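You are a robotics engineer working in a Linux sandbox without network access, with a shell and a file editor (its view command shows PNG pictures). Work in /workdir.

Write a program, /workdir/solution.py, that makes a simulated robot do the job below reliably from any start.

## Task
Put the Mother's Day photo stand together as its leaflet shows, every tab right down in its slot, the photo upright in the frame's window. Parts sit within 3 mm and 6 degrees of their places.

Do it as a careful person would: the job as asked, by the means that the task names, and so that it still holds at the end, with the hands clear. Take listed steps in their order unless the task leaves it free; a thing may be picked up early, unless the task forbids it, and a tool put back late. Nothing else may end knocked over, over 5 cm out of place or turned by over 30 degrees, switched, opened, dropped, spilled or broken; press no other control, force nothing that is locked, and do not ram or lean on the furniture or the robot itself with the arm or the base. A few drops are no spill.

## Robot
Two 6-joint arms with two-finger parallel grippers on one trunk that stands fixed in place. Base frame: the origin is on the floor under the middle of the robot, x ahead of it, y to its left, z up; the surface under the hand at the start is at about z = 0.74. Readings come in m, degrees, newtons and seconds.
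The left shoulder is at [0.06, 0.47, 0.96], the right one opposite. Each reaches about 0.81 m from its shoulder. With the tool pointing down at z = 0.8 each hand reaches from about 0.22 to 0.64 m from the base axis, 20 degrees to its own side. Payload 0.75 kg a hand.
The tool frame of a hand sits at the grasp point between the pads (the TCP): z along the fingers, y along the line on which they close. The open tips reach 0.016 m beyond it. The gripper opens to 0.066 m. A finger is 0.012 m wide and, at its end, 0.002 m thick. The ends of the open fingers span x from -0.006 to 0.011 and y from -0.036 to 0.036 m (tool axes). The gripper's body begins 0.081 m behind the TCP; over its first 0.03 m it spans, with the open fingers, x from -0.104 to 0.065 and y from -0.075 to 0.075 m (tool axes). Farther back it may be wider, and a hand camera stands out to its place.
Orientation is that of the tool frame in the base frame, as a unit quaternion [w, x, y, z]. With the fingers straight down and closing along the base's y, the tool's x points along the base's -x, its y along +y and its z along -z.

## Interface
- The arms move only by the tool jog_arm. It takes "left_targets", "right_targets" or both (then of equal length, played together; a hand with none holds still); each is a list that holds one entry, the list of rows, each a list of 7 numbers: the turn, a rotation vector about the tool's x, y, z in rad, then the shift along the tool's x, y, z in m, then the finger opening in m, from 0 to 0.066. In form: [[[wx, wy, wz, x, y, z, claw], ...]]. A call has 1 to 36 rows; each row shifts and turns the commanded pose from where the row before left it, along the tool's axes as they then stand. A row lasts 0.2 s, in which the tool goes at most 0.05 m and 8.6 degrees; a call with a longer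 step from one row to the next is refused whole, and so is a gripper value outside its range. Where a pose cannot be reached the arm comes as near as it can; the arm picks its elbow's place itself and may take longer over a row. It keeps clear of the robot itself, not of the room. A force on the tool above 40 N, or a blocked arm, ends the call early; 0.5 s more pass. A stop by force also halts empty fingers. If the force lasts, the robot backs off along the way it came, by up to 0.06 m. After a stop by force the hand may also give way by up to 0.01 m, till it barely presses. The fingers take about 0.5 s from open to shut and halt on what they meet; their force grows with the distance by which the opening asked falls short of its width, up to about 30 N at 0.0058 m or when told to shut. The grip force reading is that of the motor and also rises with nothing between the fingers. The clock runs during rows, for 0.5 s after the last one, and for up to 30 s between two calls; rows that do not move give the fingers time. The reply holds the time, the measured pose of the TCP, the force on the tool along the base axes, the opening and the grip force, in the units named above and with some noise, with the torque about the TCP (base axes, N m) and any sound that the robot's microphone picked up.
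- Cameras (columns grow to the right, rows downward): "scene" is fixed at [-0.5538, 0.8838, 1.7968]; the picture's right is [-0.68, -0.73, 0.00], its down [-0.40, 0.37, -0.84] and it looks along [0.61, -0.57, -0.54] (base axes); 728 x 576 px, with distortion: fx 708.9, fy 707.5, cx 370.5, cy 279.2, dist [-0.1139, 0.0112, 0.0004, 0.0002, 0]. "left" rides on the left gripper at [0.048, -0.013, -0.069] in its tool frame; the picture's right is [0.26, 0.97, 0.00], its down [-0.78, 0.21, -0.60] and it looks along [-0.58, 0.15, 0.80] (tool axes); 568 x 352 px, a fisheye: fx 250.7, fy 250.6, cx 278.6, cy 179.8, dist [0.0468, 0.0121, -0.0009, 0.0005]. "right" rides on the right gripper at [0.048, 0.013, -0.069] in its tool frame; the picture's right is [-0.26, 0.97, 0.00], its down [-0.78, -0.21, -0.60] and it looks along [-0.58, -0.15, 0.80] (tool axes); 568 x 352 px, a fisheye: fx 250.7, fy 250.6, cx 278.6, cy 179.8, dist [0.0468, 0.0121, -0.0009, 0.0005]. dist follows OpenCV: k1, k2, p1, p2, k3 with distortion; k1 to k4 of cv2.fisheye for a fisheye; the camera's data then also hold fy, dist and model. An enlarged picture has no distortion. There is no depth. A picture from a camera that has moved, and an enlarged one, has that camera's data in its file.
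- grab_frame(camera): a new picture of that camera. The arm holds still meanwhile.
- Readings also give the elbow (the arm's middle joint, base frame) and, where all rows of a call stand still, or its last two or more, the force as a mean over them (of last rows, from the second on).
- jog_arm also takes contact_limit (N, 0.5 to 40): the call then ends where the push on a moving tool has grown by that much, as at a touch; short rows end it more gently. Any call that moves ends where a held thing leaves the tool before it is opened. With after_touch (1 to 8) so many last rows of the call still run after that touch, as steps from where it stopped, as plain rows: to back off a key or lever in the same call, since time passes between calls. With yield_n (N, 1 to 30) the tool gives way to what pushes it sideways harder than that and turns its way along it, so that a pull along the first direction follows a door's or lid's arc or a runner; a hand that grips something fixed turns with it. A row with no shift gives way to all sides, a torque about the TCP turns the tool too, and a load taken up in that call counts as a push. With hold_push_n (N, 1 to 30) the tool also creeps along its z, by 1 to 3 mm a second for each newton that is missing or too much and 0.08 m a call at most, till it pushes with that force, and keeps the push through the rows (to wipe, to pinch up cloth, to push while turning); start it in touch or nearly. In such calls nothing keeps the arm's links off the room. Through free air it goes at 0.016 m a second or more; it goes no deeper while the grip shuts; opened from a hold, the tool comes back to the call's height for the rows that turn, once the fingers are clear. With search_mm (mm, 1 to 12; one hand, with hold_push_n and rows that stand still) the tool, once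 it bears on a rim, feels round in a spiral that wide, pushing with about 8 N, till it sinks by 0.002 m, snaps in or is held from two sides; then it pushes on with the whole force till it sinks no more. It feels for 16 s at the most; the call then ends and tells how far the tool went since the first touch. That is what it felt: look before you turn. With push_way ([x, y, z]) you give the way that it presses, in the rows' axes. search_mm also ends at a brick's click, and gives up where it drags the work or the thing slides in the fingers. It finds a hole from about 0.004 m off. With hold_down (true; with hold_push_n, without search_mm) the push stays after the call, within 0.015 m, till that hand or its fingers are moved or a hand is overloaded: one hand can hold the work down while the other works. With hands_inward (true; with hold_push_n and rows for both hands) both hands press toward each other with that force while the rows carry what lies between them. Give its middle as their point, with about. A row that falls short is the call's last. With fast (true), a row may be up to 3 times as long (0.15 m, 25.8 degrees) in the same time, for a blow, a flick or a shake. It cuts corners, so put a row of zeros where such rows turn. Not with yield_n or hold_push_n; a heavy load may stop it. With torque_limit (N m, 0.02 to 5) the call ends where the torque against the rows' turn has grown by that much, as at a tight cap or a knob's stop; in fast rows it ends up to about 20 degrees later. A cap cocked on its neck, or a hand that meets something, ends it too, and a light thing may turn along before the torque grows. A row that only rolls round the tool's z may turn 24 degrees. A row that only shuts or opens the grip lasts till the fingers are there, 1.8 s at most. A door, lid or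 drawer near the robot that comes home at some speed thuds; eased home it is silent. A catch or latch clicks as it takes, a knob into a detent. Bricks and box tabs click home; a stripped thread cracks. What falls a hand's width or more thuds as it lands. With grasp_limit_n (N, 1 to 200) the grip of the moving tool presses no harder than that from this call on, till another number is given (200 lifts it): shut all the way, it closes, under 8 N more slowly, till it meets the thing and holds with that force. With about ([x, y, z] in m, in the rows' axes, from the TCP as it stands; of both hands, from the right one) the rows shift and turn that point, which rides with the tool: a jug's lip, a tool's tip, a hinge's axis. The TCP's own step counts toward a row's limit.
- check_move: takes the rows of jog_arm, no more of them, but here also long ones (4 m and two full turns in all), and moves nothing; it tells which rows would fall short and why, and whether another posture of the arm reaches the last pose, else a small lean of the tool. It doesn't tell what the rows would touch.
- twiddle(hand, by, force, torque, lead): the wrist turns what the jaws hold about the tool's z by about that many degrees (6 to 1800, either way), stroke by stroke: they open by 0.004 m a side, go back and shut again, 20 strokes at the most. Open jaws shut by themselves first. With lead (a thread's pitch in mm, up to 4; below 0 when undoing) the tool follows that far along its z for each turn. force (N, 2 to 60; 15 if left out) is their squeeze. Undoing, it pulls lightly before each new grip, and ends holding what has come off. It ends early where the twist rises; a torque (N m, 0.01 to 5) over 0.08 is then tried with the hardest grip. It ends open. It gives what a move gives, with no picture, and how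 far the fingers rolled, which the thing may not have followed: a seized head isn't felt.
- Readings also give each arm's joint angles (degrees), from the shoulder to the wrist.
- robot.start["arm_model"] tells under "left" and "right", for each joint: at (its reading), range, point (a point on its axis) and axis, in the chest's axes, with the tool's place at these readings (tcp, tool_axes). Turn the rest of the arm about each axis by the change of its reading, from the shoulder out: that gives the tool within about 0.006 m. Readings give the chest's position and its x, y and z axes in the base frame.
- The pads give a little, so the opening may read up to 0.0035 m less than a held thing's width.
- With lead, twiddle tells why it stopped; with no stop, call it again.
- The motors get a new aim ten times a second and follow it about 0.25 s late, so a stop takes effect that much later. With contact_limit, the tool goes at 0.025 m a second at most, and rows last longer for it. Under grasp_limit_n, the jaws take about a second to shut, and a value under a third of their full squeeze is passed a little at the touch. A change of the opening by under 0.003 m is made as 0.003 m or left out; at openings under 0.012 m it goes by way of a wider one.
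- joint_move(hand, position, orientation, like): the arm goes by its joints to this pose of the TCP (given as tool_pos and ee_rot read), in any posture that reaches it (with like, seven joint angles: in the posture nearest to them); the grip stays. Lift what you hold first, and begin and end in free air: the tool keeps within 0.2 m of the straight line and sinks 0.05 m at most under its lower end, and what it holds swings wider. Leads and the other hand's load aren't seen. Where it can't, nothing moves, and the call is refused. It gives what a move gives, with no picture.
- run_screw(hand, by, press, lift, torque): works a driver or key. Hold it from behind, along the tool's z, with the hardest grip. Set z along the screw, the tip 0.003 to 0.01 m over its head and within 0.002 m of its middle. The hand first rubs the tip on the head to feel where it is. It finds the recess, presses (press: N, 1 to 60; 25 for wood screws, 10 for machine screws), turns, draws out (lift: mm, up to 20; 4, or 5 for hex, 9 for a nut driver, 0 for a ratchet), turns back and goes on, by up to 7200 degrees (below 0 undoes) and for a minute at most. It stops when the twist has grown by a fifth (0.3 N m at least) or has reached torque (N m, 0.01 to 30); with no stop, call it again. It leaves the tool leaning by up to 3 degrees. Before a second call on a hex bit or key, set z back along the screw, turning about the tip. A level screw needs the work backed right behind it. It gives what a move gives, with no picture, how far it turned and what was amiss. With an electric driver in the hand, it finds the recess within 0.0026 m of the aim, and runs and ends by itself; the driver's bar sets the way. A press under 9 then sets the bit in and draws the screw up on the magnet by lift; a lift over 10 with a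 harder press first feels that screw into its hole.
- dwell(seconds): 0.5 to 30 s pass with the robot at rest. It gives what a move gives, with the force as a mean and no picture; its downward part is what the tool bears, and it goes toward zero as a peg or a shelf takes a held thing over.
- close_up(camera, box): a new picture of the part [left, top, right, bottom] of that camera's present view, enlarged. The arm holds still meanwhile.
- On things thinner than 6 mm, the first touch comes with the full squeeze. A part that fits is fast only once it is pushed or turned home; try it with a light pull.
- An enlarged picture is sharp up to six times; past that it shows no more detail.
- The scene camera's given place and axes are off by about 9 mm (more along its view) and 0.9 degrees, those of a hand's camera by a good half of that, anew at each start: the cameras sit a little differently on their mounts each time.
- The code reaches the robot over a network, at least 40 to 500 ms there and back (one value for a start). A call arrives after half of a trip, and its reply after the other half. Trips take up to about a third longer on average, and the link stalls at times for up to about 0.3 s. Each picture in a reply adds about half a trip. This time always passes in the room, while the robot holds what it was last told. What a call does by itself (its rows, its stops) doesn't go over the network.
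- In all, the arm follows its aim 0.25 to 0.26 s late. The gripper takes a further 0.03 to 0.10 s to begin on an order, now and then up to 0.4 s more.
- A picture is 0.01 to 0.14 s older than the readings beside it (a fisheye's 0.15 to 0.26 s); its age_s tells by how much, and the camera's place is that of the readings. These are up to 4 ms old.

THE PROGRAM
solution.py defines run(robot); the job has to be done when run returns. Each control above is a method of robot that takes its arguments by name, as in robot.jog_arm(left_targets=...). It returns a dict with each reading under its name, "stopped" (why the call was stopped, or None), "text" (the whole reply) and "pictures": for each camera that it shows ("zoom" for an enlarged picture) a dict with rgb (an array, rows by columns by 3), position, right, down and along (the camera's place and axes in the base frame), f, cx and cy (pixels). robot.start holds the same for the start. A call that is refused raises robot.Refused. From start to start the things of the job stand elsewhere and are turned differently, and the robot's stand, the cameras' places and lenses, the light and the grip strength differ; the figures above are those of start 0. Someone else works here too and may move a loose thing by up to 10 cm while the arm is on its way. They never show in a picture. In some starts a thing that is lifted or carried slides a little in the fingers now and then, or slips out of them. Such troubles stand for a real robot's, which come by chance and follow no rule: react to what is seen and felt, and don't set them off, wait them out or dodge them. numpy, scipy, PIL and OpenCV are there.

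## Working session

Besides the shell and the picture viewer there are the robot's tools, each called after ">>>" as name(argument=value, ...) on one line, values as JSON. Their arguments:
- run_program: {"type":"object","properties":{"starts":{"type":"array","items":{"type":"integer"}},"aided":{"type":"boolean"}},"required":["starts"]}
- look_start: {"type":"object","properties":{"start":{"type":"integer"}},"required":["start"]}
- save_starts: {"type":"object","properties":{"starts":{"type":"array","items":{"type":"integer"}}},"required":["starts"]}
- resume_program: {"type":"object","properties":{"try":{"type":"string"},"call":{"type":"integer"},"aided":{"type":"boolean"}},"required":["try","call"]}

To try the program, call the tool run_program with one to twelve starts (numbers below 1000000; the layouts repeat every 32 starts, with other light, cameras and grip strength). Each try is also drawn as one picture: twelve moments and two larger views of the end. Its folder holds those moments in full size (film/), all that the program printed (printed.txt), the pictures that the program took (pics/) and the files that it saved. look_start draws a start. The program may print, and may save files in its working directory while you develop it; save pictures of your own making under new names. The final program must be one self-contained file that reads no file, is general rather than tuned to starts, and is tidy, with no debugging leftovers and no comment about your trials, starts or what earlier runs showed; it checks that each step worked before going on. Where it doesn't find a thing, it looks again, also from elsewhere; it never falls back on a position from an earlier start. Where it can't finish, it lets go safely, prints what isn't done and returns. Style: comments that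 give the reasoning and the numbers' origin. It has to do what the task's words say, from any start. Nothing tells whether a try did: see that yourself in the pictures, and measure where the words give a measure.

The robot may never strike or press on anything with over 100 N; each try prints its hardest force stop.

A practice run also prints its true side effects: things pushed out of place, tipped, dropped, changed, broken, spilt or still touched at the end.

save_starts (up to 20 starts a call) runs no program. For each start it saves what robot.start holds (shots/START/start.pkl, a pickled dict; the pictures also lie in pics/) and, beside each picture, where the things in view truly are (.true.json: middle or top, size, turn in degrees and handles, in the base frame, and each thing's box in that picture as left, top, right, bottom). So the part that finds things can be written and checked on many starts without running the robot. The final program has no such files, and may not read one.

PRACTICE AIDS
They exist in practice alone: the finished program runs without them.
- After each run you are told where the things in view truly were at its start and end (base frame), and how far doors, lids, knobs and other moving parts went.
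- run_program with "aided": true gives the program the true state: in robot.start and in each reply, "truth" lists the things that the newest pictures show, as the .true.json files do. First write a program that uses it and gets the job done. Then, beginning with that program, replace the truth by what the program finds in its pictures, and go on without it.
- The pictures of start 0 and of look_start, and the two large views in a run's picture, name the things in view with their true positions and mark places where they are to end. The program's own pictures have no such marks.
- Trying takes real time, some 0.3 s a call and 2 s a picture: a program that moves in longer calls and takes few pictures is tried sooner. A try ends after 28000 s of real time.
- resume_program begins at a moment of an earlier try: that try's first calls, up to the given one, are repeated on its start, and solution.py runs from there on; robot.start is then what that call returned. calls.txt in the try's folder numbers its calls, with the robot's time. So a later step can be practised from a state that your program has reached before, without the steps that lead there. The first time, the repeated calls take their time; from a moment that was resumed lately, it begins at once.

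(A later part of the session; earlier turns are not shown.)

```bash
cd /workdir/runs/004_start2 && ls -R . | head -80; cat calls.txt; cut -c1-400 printed.txt | head -70
```

```text
.:
calls.txt
film
film.png
pics
printed.txt
solution.py

./film:
00_0s.png
01_0s.png
02_0s.png
03_5s.png
04_5s.png
05_5s.png
06_5s.png
07_5s.png
08_5s.png
09_10s.png
10_10s.png
11_10s.png

./pics:
000_left.json
000_left.png
000_right.json
000_right.png
000_scene.json
000_scene.png
002_left.json
002_left.png
004_left.json
004_left.png
005_zoom.json
005_zoom.png
006_zoom.json
006_zoom.png
008_zoom.json
008_zoom.png
009_zoom.json
009_zoom.png
010_zoom.json
010_zoom.png
011_zoom.json
011_zoom.png
012_zoom.json
012_zoom.png
013_zoom.json
013_zoom.png
014_zoom.json
014_zoom.png
015_zoom.json
015_zoom.png
1 0.7 s grab_frame
2 3.4 s joint_move
3 3.9 s grab_frame
4 4.5 s close_up
5 5.1 s close_up
6 5.6 s close_up
7 6.2 s close_up
8 6.7 s close_up
9 7.3 s close_up
10 7.9 s close_up
11 8.5 s close_up
12 9.1 s close_up
13 9.6 s close_up
refused it found no way there; nothing moved
taken dict_keys(['stopped', 'text', 'taken', 'truth', 'pictures'])
t: 3.4
left_tool_pos: [0.4989, 0.0641, 0.9114]
left_ee_rot: [0.488, 0.114, 0.862, 0.073]
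left_ft_force: [-1.3, 2.3, 1.1]
left_torque: [0.03, 0.0, 0.11]
left_width: 0.066
left_grip_force: 0.1
left_joint angles: [56.8, 37.1, 0.0, 82.8, -73.3, 49.2, 88.5]
left_elbow: [0.185, 0.2788, 1.164]
right_tool_pos: [0.3701, -0.1942, 1.0052]
right_ee_rot: [-0.005, 0.0, 1.0, -0.004]
right_ft_force: [-1.1, -1.8, -1.1]
right_torque: [0.06, -0.05, -0.02]
right_width: 0.066
right_grip_force: 0.1
right_joint angles: [41.6, 11.9, 0.0, 85.0, 0.0, 83.9, 41.5]
right_elbow: [0.15, -0.39, 1.241]
chest position: [0.0001, -0.0002, 0.96]
chest axes: [[1.0, 0.0, 0.0], [0.0, 1.0, 0.0], [0.0, 0.0, 1.0]]
3.78 times; it has an f, cx and cy of its own
{'position': array([0.4155, 0.0634, 0.9033]), 'right': array([6.000e-04, 9.999e-01, 1.300e-02]), 'down': array([-0.0998, -0.0129,  0.9949]), 'along': array([ 0.995 , -0.0018,  0.0998]), 'f': 947.5, 'cx': -197.4, 'cy': 181.8, 'age_s': 0.239, 'rgb': (568, 568, 3)}
{'position': array([ 0.2291, -0.1939,  1.7766]), 'right': array([ 0.6394, -0.7689,  0.    ]), 'down': array([-0.7276, -0.6051, -0.3233]), 'along': array([ 0.2486,  0.2067, -0.9463]), 'f': 1267.3, 'cx': 150.4, 'cy': 641.1, 'age_s': 0.084, 'rgb': (575, 728, 3)}
[{'name': 'pocket frame', 'centre': [0.587, 0.259, 0.831], 'size': [0.113, 0.011, 0.163], 'yaw': -90.0, 'tilt': 0, 'foot_top_z': [0.75, 0.913]}, {'name': 'mounted photo', 'centre': [0.504, 0.259, 0.81], 'size': [0.08, 0.002, 0.122], 'yaw': -90.0, 'tilt': 2, 'foot_top_z': [0.749, 0.871]}, {'name': 'heart crest', 'centre': [0.417, 0.259, 0.779], 'size': [0.09, 0.01, 0.053], 'yaw': -90.0, 'tilt': 0, 
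```

View /workdir/runs/004_start2/film.png

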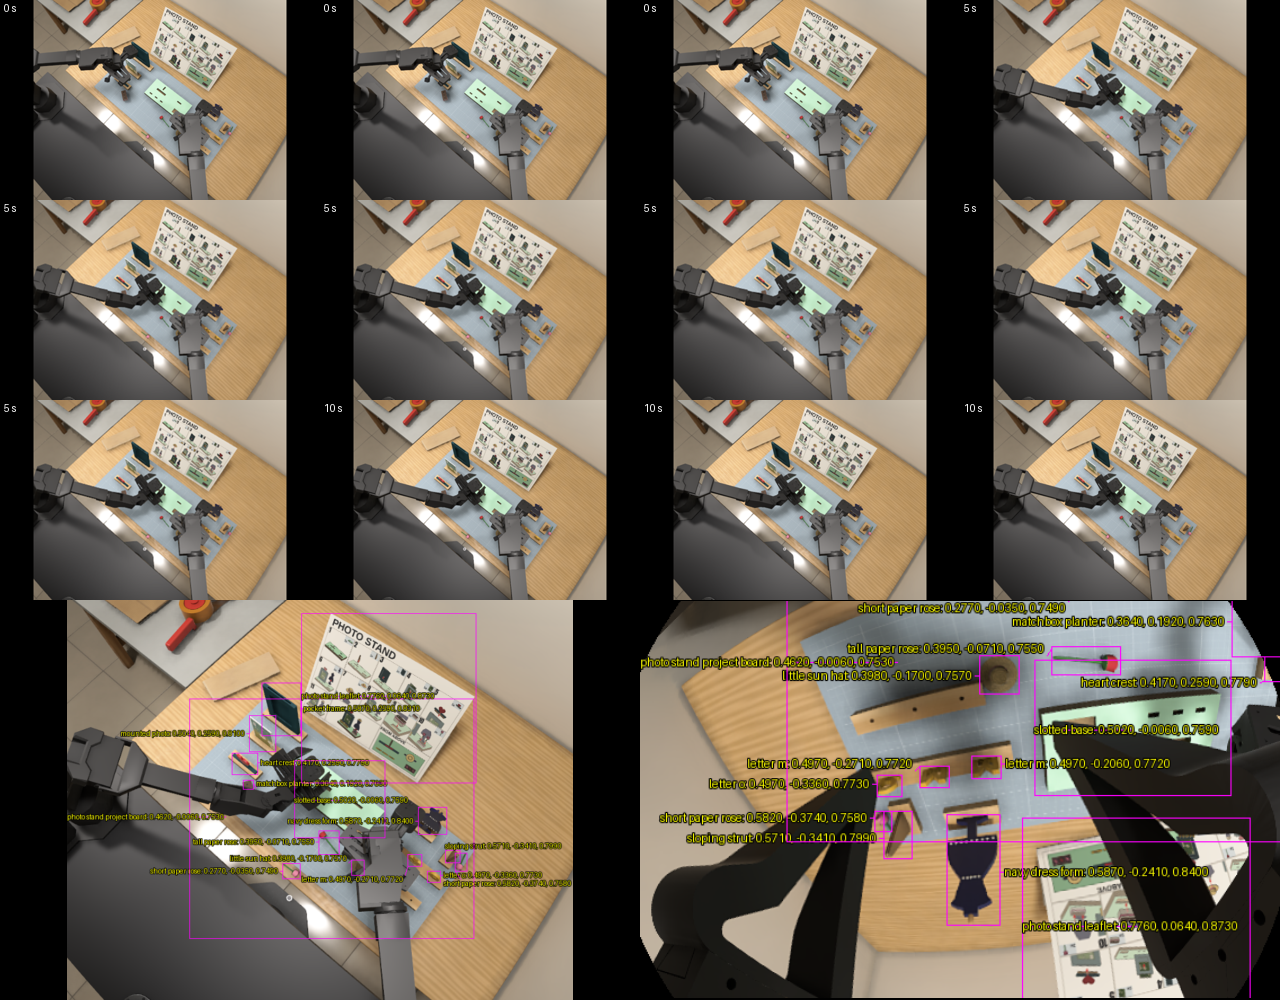

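```bash
cd /workdir && python3 -c "
from PIL import Image
import glob
fs=sorted(glob.glob('runs/004_start2/pics/*zoom.png'))
print([Image.open(f).size for f in fs])
Image.open('runs/004_start2/pics/004_left.png').rotate(180).resize((1136,704)).save('view/a.png')
"
```

```text
[(568, 568), (568, 568), (568, 568), (568, 568), (568, 568), (568, 568), (568, 568), (568, 568), (568, 568), (728, 575)]
```

View /workdir/view/a.png

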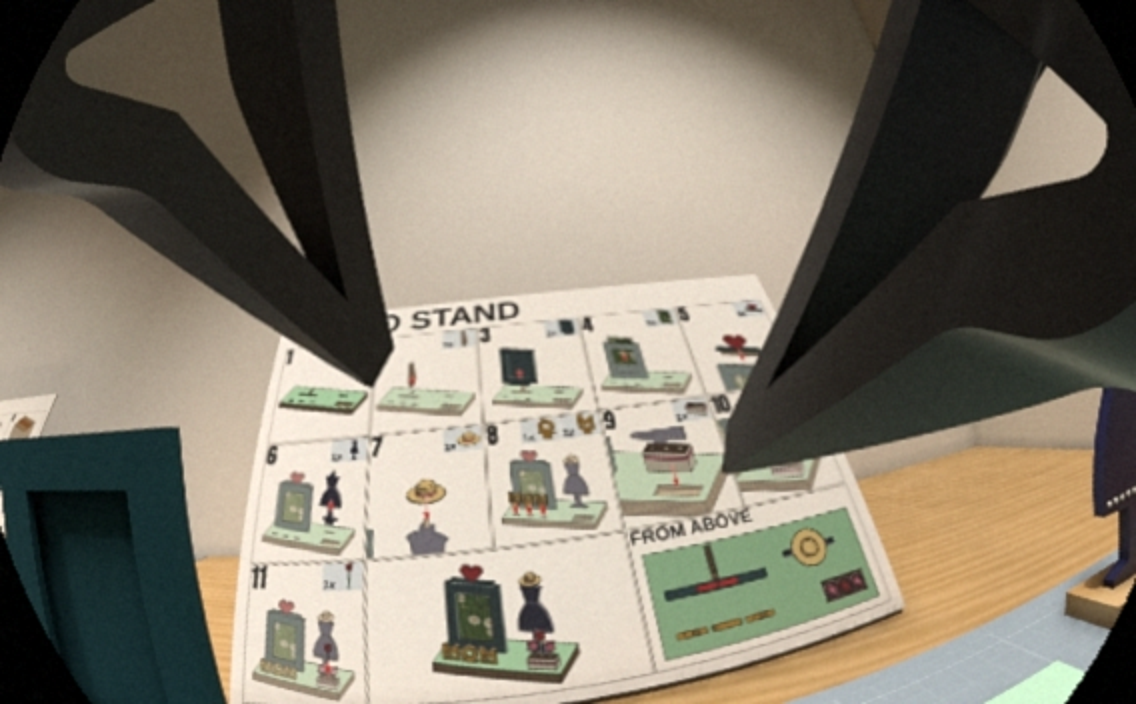

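```bash
cd /workdir && cat > solution.py <<'EOF'
import numpy as np, pickle
from scipy.spatial.transform import Rotation as Rot
def qR(q): return Rot.from_quat([q[1],q[2],q[3],q[0]]).as_matrix()
def Rq(R):
    q=Rot.from_matrix(R).as_quat(); return [q[3],q[0],q[1],q[2]]
DOWN=np.diag([-1.,1,-1])
def run(robot):
    s=robot.start
    def jm(h,p,R):
        try:
            r=robot.joint_move(hand=h,position=list(map(float,p)),orientation=[float(x) for x in Rq(R)])
        except robot.Refused as e: print('refused',e)
    robot.jog_arm(left_targets=[[[0,0,0,0,0,0,0]]])
    jm('left',[0.56,0.06,1.05],Rot.from_euler('yz',[-60,-10],degrees=True).as_matrix()@DOWN@Rot.from_euler('z',15,degrees=True).as_matrix())
    r=robot.grab_frame(camera='left')
    for y in range(3):
        for x in range(4):
            r=robot.close_up(camera='left',box=[130+x*85,0+y*65,130+x*85+95,0+y*65+75])
            print(r['text'])
EOF
cat > stitch.py <<'EOF'
import sys,glob,json,cv2,numpy as np
def stitch(fs,f=1100,W=2200,H=1500,cx=1000,cy=1100):
    out=np.zeros((H,W,3),np.uint8)
    for fn in fs:
        j=json.load(open(fn[:-3]+'json')); im=cv2.imread(fn)
        s=f/j['f']; M=np.array([[s,0,cx-s*j['cx']],[0,s,cy-s*j['cy']]])
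        w=cv2.warpAffine(im,M,(W,H),flags=cv2.INTER_CUBIC); m=cv2.warpAffine(np.full(im.shape[:2],255,np.uint8),M,(W,H))
        m=cv2.erode(m,np.ones((5,5)))
        out[m==255]=w[m==255]
    return out
if __name__=='__main__':
    o=stitch(sorted(glob.glob(sys.argv[1]+'/pics/*zoom.png')))
    ys,xs=np.nonzero(o.sum(2)); o=o[ys.min():ys.max(),xs.min():xs.max()]
    cv2.imwrite('view/a.png',o[::-1,::-1]); print(o.shape)
EOF
```

```text
(no output)
```

>>> run_program(starts=[2], aided=true)

```text
start 2: the program ran to its end; ended at 11 s after 15 calls; force stops 0; side effects: none; picture: runs/005_start2/film.png
truly, at the start (base frame, m): pocket frame middle [0.587, 0.259, 0.831], turned -90.0 degrees; mounted photo middle [0.504, 0.259, 0.81], turned -90.0 degrees; heart crest middle [0.417, 0.259, 0.779], turned -90.0 degrees; sloping strut middle [0.571, -0.341, 0.799], turned -90.0 degrees; navy dress form middle [0.587, -0.241, 0.84], turned -90.0 degrees; little sun hat middle [0.398, -0.17, 0.757], turned 166.0 degrees; letter m middle [0.497, -0.206, 0.772], turned -90.0 degrees; letter o middle [0.497, -0.336, 0.773], turned -90.0 degrees; letter m middle [0.497, -0.271, 0.772], turned -90.0 degrees; matchbox planter middle [0.364, 0.192, 0.763], turned -125.0 degrees; short paper rose middle [0.277, -0.035, 0.749], turned 4.0 degrees; short paper rose middle [0.582, -0.374, 0.758], turned -82.0 degrees; tall paper rose middle [0.395, -0.071, 0.755], turned 171.0 degrees; slotted base middle [0.502, -0.006, 0.759], turned -90.0 degrees; photo stand project board middle [0.462, -0.006, 0.753], turned -90.0 degrees; photo stand leaflet middle [0.776, 0.064, 0.873], turned -87.0 degrees
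truly, at the end (base frame, m): pocket frame middle [0.587, 0.259, 0.831], turned -90.0 degrees; mounted photo middle [0.504, 0.259, 0.81], turned -90.0 degrees; heart crest middle [0.417, 0.259, 0.779], turned -90.0 degrees; sloping strut middle [0.571, -0.341, 0.799], turned -90.0 degrees; navy dress form middle [0.587, -0.241, 0.84], turned -90.0 degrees; little sun hat middle [0.398, -0.17, 0.757], turned 166.0 degrees; letter m middle [0.497, -0.206, 0.772], turned -90.0 degrees; letter o middle [0.497, -0.336, 0.773], turned -90.0 degrees; letter m middle [0.497, -0.271, 0.772], turned -90.0 degrees; matchbox planter middle [0.364, 0.192, 0.763], turned -125.0 degrees; short paper rose middle [0.277, -0.035, 0.749], turned 4.0 degrees; short paper rose middle [0.582, -0.374, 0.758], turned -82.0 degrees; tall paper rose middle [0.395, -0.071, 0.755], turned 171.0 degrees; slotted base middle [0.502, -0.006, 0.759], turned -90.0 degrees; photo stand leaflet middle [0.776, 0.064, 0.873], turned -87.0 degrees; photo stand project board middle [0.462, -0.006, 0.753], turned -90.0 degrees
4.05 times; it has an f, cx and cy of its own
5.01 times; it has an f, cx and cy of its own
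4.56 times; it has an f, cx and cy of its own
3.10 times; it has an f, cx and cy of its own
4.64 times; it has an f, cx and cy of its own
5.53 times; it has an f, cx and cy of its own
5.12 times; it has an f, cx and cy of its own
3.70 times; it has an f, cx and cy of its own
5.03 times; it has an f, cx and cy of its own
5.83 times; it has an f, cx and cy of its own
5.46 times; it has an f, cx and cy of its own
4.11 times; it has an f, cx and cy of its own
```

```bash
cd /workdir && python3 stitch.py runs/005_start2
```

```text
(1332, 2063, 3)
```

View /workdir/view/a.png

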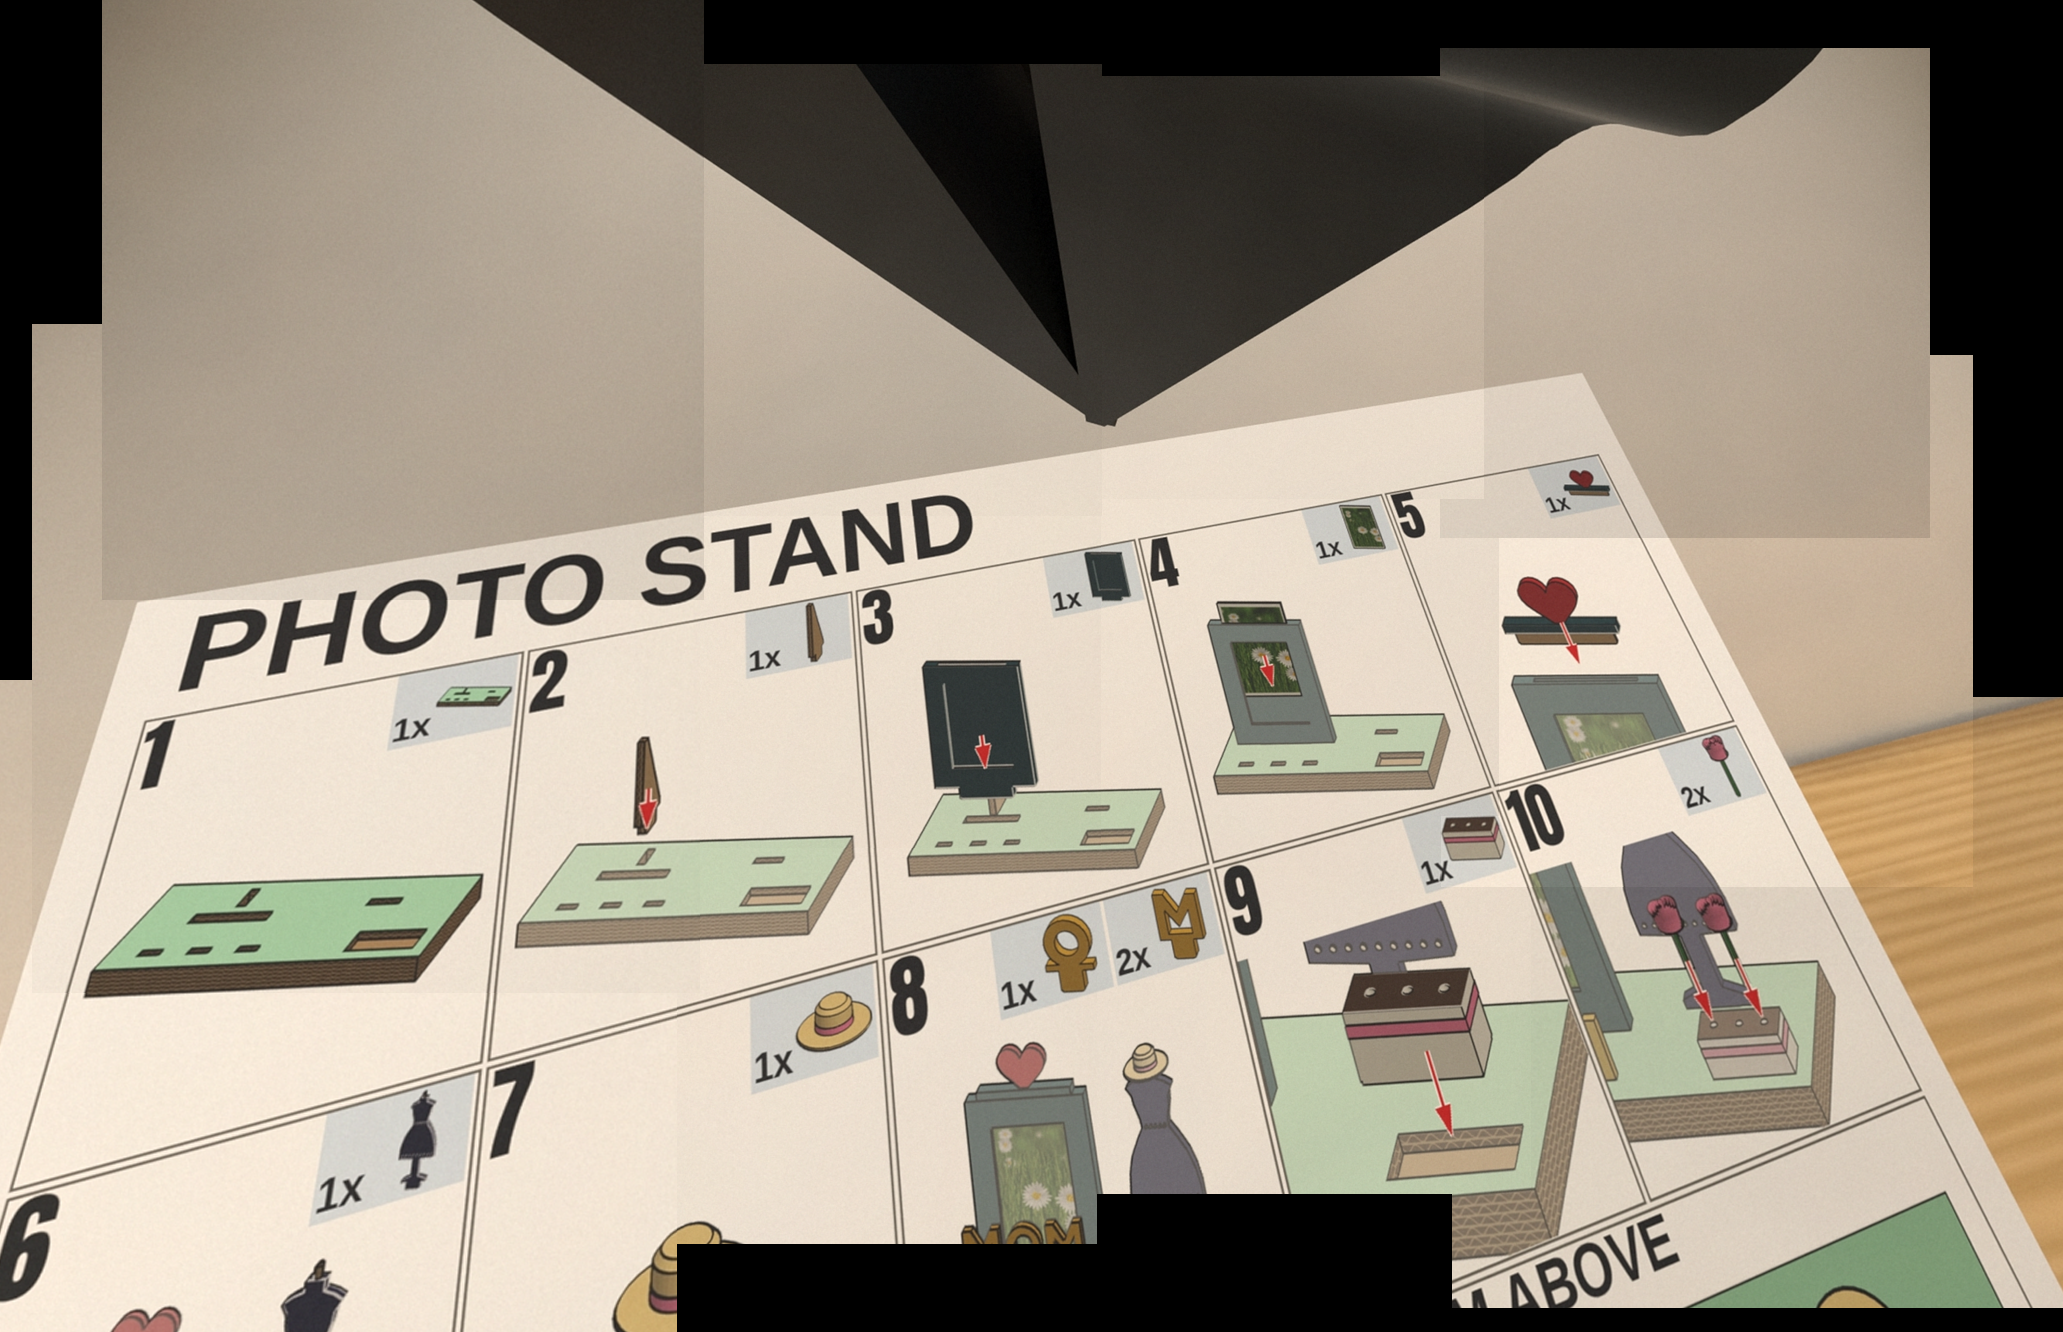

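```bash
cd /workdir && python3 -c "
from stitch import *
o=stitch(sorted(glob.glob('runs/004_start2/pics/*zoom.png'))[:9],f=1300,W=2400,H=1600,cx=1200,cy=1200)
ys,xs=np.nonzero(o.sum(2)); o=o[ys.min():ys.max(),xs.min():xs.max()][::-1,::-1]
print(o.shape)
cv2.imwrite('view/a.png',o[500:,150:])
"
```

```text
(1599, 2162, 3)
```

View /workdir/view/a.png

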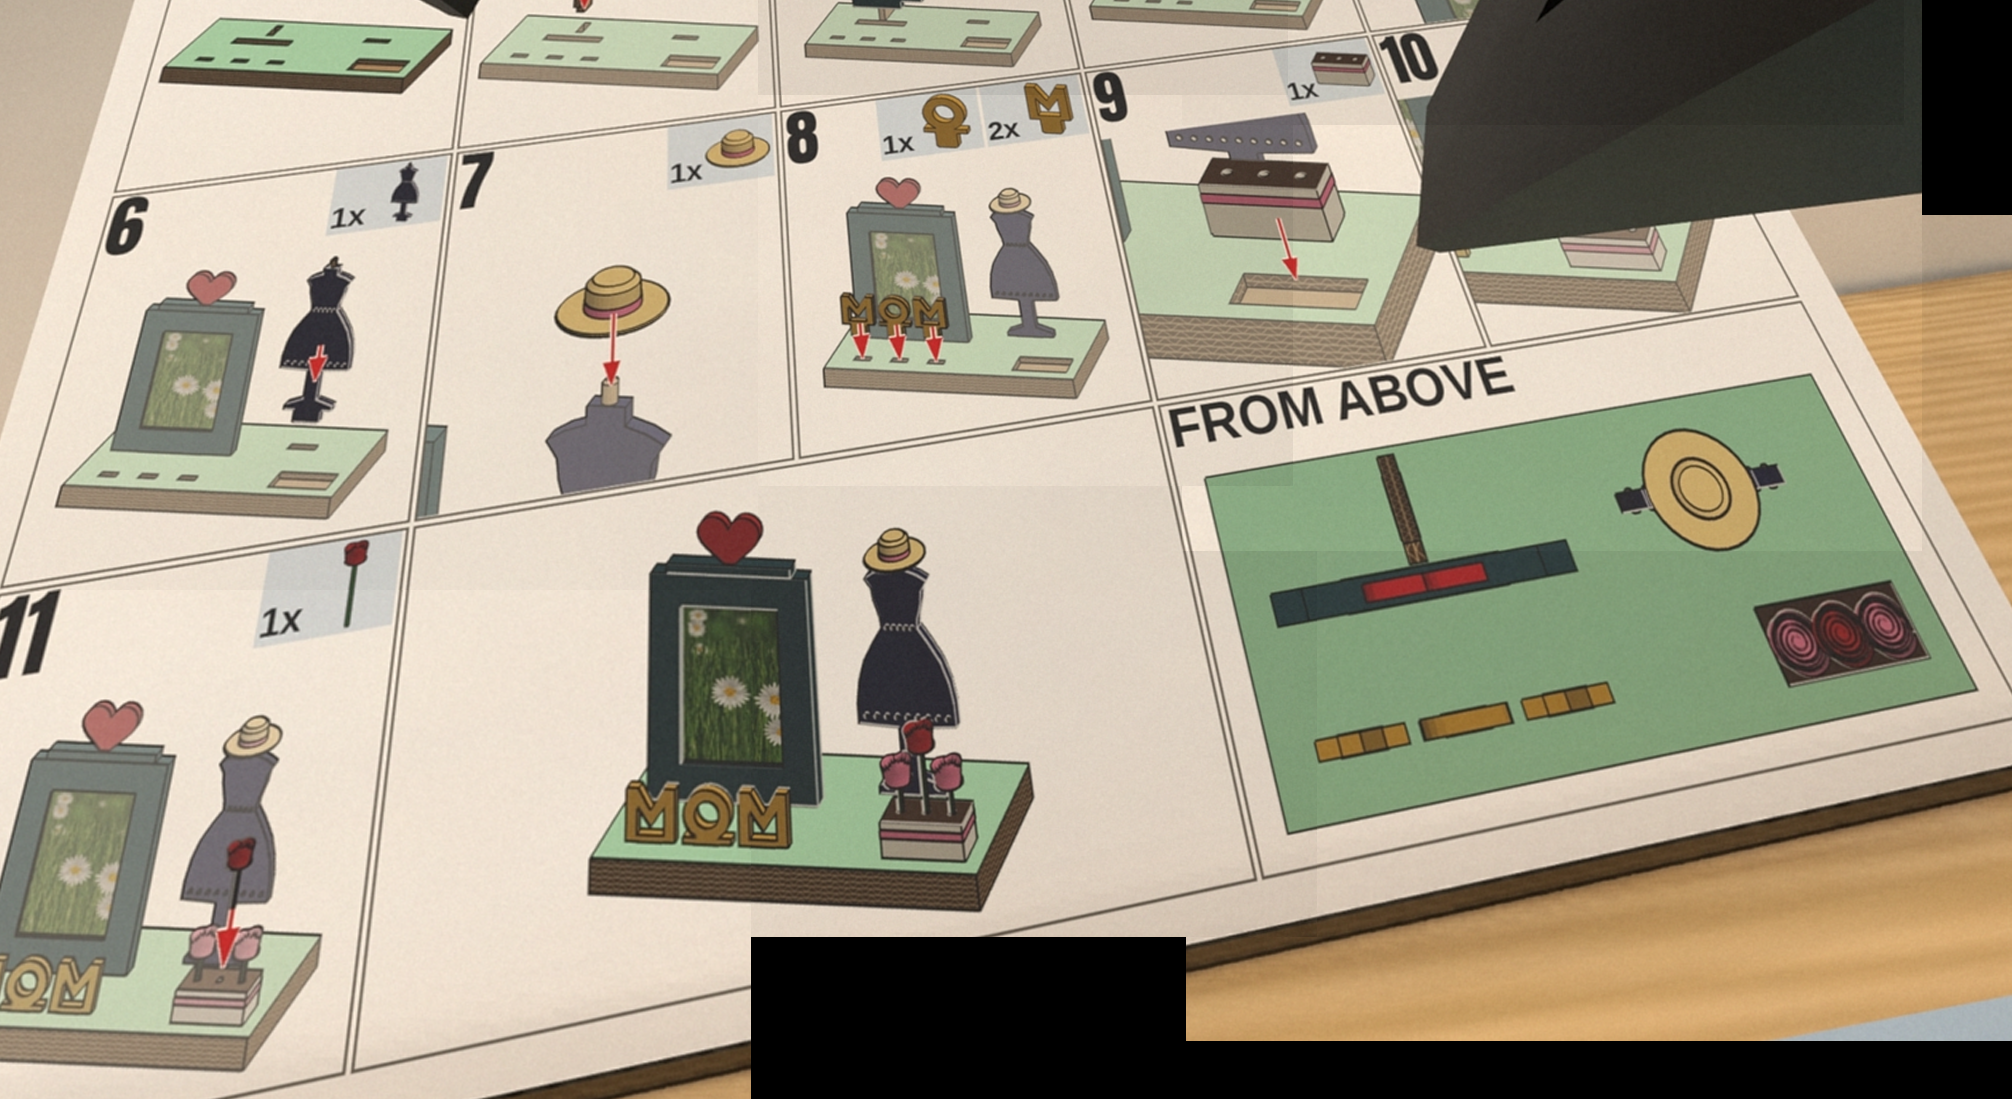

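```bash
cd /workdir
mkdir -p src && cat > src/exp_lib.py <<'EOF'
import numpy as np, pickle, time
from scipy.spatial.transform import Rotation as Rot
def qR(q): return Rot.from_quat([q[1],q[2],q[3],q[0]]).as_matrix()
def Rq(R):
    q=Rot.from_matrix(R).as_quat(); return [float(x) for x in (q[3],q[0],q[1],q[2])]
DOWN=np.diag([-1.,1,-1])
def E(s,a): return Rot.from_euler(s,a,degrees=True).as_matrix()
def pose(R,p):
    T=np.eye(4); T[:3,:3]=R; T[:3,3]=p; return T
class Rec:
    def __init__(s,robot): s.r=robot; s.log=[('start',{},s.strip(robot.start))]; s.start=robot.start; s.Refused=robot.Refused
    def strip(s,r):
        o=dict(r)
        if 'pictures' in o: o['pictures']={k:{a:b for a,b in v.items() if a!='rgb'} for k,v in r['pictures'].items()}
        return o
    def __getattr__(s,n):
        def f(**k):
            r=getattr(s.r,n)(**k); s.log.append((n,k,s.strip(r))); return r
        return f
    def save(s): pickle.dump(s.log,open('log.pkl','wb'))
EOF
cat > src/e1.py <<'EOF'
def run(robot):
    r=Rec(robot)
    h='right'
    def jog(rows,**k):
        o=r.jog_arm(**{h+'_targets':[[list(map(float,x)) for x in rows]]},**k)
        print(o['t'],np.round(np.sum(rows,0)[:6]*1000,1),np.round(np.array(o[h+'_tool_pos'])*1000,1),np.round(Rot.from_matrix(qR(o[h+'_ee_rot'])@DOWN.T).as_rotvec(degrees=True),1),o[h+'_ft_force'],o[h+'_joint angles'],o['stopped'])
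        return o
    t=time.time()
    o=r.joint_move(hand=h,position=[0.45,-0.1,0.88],orientation=Rq(DOWN)); print(o[h+'_tool_pos'])
    for i in range(3): o=jog([[0,0,0,0,0,0,.066]])
    print(o['text'],o.keys(),o['pictures'].keys())
    for ax in range(3):
        for sg in [1]*7+[-1]*10+[1]*3:
            v=[0,0,0,0,0,0,.066]; v[3+ax]=sg*.001
            jog([v])
    print(time.time()-t)
    print(r.check_move(right_targets=[[[0,0,0,-.3,0,0,.066]]]))
    r.save()
EOF
cat src/exp_lib.py src/e1.py > solution.py
```

```text
(no output)
```

>>> run_program(starts=[2], aided=true)

```text
start 2: the program ran to its end; ended at 72 s after 65 calls; force stops 0; side effects: none; picture: runs/006_start2/film.png
truly, at the start (base frame, m): pocket frame middle [0.587, 0.259, 0.831], turned -90.0 degrees; mounted photo middle [0.504, 0.259, 0.81], turned -90.0 degrees; heart crest middle [0.417, 0.259, 0.779], turned -90.0 degrees; sloping strut middle [0.571, -0.341, 0.799], turned -90.0 degrees; navy dress form middle [0.587, -0.241, 0.84], turned -90.0 degrees; little sun hat middle [0.398, -0.17, 0.757], turned 166.0 degrees; letter m middle [0.497, -0.206, 0.772], turned -90.0 degrees; letter o middle [0.497, -0.336, 0.773], turned -90.0 degrees; letter m middle [0.497, -0.271, 0.772], turned -90.0 degrees; matchbox planter middle [0.364, 0.192, 0.763], turned -125.0 degrees; short paper rose middle [0.277, -0.035, 0.749], turned 4.0 degrees; short paper rose middle [0.582, -0.374, 0.758], turned -82.0 degrees; tall paper rose middle [0.395, -0.071, 0.755], turned 171.0 degrees; slotted base middle [0.502, -0.006, 0.759], turned -90.0 degrees; photo stand project board middle [0.462, -0.006, 0.753], turned -90.0 degrees; photo stand leaflet middle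 [0.776, 0.064, 0.873], turned -87.0 degrees
truly, at the end (base frame, m): pocket frame middle [0.587, 0.259, 0.831], turned -90.0 degrees; mounted photo middle [0.504, 0.259, 0.81], turned -90.0 degrees; heart crest middle [0.417, 0.259, 0.779], turned -90.0 degrees; sloping strut middle [0.571, -0.341, 0.799], turned -90.0 degrees; navy dress form middle [0.587, -0.241, 0.84], turned -90.0 degrees; little sun hat middle [0.398, -0.17, 0.757], turned 166.0 degrees; letter m middle [0.497, -0.206, 0.772], turned -90.0 degrees; letter o middle [0.497, -0.336, 0.773], turned -90.0 degrees; letter m middle [0.497, -0.271, 0.772], turned -90.0 degrees; matchbox planter middle [0.364, 0.192, 0.763], turned -125.0 degrees; short paper rose middle [0.277, -0.035, 0.749], turned 4.0 degrees; short paper rose middle [0.582, -0.374, 0.758], turned -82.0 degrees; tall paper rose middle [0.395, -0.071, 0.755], turned 171.0 degrees; photo stand project board middle [0.462, -0.006, 0.753], turned -90.0 degrees; slotted base middle [0.502, -0.006, 0.759], turned -90.0 degrees; photo stand leaflet middle [0.776, 0.064, 0.873], turned -87.0 degrees
: joint 2 at its end (1 is at the shoulder); short by 0.226 m and 0.0 degrees; no clear posture reaches the last pose from here)', 'truth': [{'name': 'pocket frame', 'centre': [0.587, 0.259, 0.831], 'size': [0.113, 0.011, 0.163], 'yaw': -90.0, 'tilt': 0, 'foot_top_z': [0.75, 0.913]}, {'name': 'mounted photo', 'centre': [0.504, 0.259, 0.81], 'size': [0.08, 0.002, 0.122], 'yaw': -90.0, 'tilt': 2, 'foot_top_z': [0.749, 0.871]}, {'name': 'heart crest', 'centre': [0.417, 0.259, 0.779], 'size': [0.09, 0.01, 0.053], 'yaw': -90.0, 'tilt': 0, 'foot_top_z': [0.752, 0.805]}, {'name': 'sloping strut', 'centre': [0.571, -0.341, 0.799], 'size': [0.007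, 0.038, 0.098], 'yaw': -90.0, 'tilt': 0, 'foot_top_z': [0.75, 0.848]}, {'name': 'navy dress form', 'centre': [0.587, -0.241, 0.84], 'size': [0.067, 0.007, 0.181], 'yaw': -90.0, 'tilt': 0, 'foot_top_z': [0.75, 0.931]}, {'name': 'little sun hat', 'centre': [0.398, -0.17, 0.757], 'size': [0.043, 0.043, 0.016], 'yaw': 166.0, 'tilt': 0, 'foot_top_z': [0.749, 0.765]}, {'name': 'letter m', 'centre': [0.497, -0.206, 0.772], 'size': [0.032, 0.006, 0.045], 'yaw': -90.0, 'tilt': 0, 'foot_top_z': [0.75, 0.795]}, {'name': 'letter o', 'centre': [0.497, -0.336, 0.773], 'size': [0.032, 0.006, 0.046], 'yaw': -90.0, 'tilt': 0, 'foot_top_z': [0.75, 0.795]}, {'name': 'letter m', 'centre': [0.497, -0.271, 0.772], 'size': [0.032, 0.006, 0.045], 'yaw': -90.0, 'tilt': 0, 'foot_top_z': [0.75, 0.795]}, {'name': 'matchbox planter', 'centre': [0.364, 0.192, 0.763], 'size': [0.054, 0.024, 0.028], 'yaw': -125.0, 'tilt': 0, 'foot_top_z': [0.749, 0.777]}, {'name': 'short paper rose', 'centre': [0.277, -0.035, 0.749], 'size': [0.021, 0.021, 0.052], 'yaw': 4.0, 'tilt': 86, 'foot_top_z': [0.734, 0.763]}, {'name': 'short paper rose', 'centre': [0.582, -0.374, 0.758], 'size': [0.021, 0.021, 0.052], 'yaw': -82.0, 'tilt': 86, 'foot_top_z': [0.743, 0.772]}, {'name': 'tall paper rose', 'centre': [0.395, -0.071, 0.755], 'size': [0.021, 0.021, 0.074], 'yaw': 171.0, 'tilt': 83, 'foot_top_z': [0.738, 0.773]}, {'name': 'photo stand project board', 'centre': [0.462, -0.006, 0.753], 'size': [0.76, 0.34, 0.027], 'yaw': -90.0, 'tilt': 0, 'foot_top_z': [0.74, 0.767]}, {'name': 'slotted base', 'centre': [0.502, -0.006, 0.759], 'size': [0.25, 0.11, 0.02], 'yaw': -90.0, 'tilt': 0, 'foot_top_z': [0.749, 0.769]}, {'name': 'photo stand leaflet', 'centre': [0.776, 0.064, 0.873], 'size': [0.42, 0.193, 0.265], 'yaw': -87.0, 'tilt':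 0, 'foot_top_z': [0.74, 1.005]}], 'pictures': {}}
```

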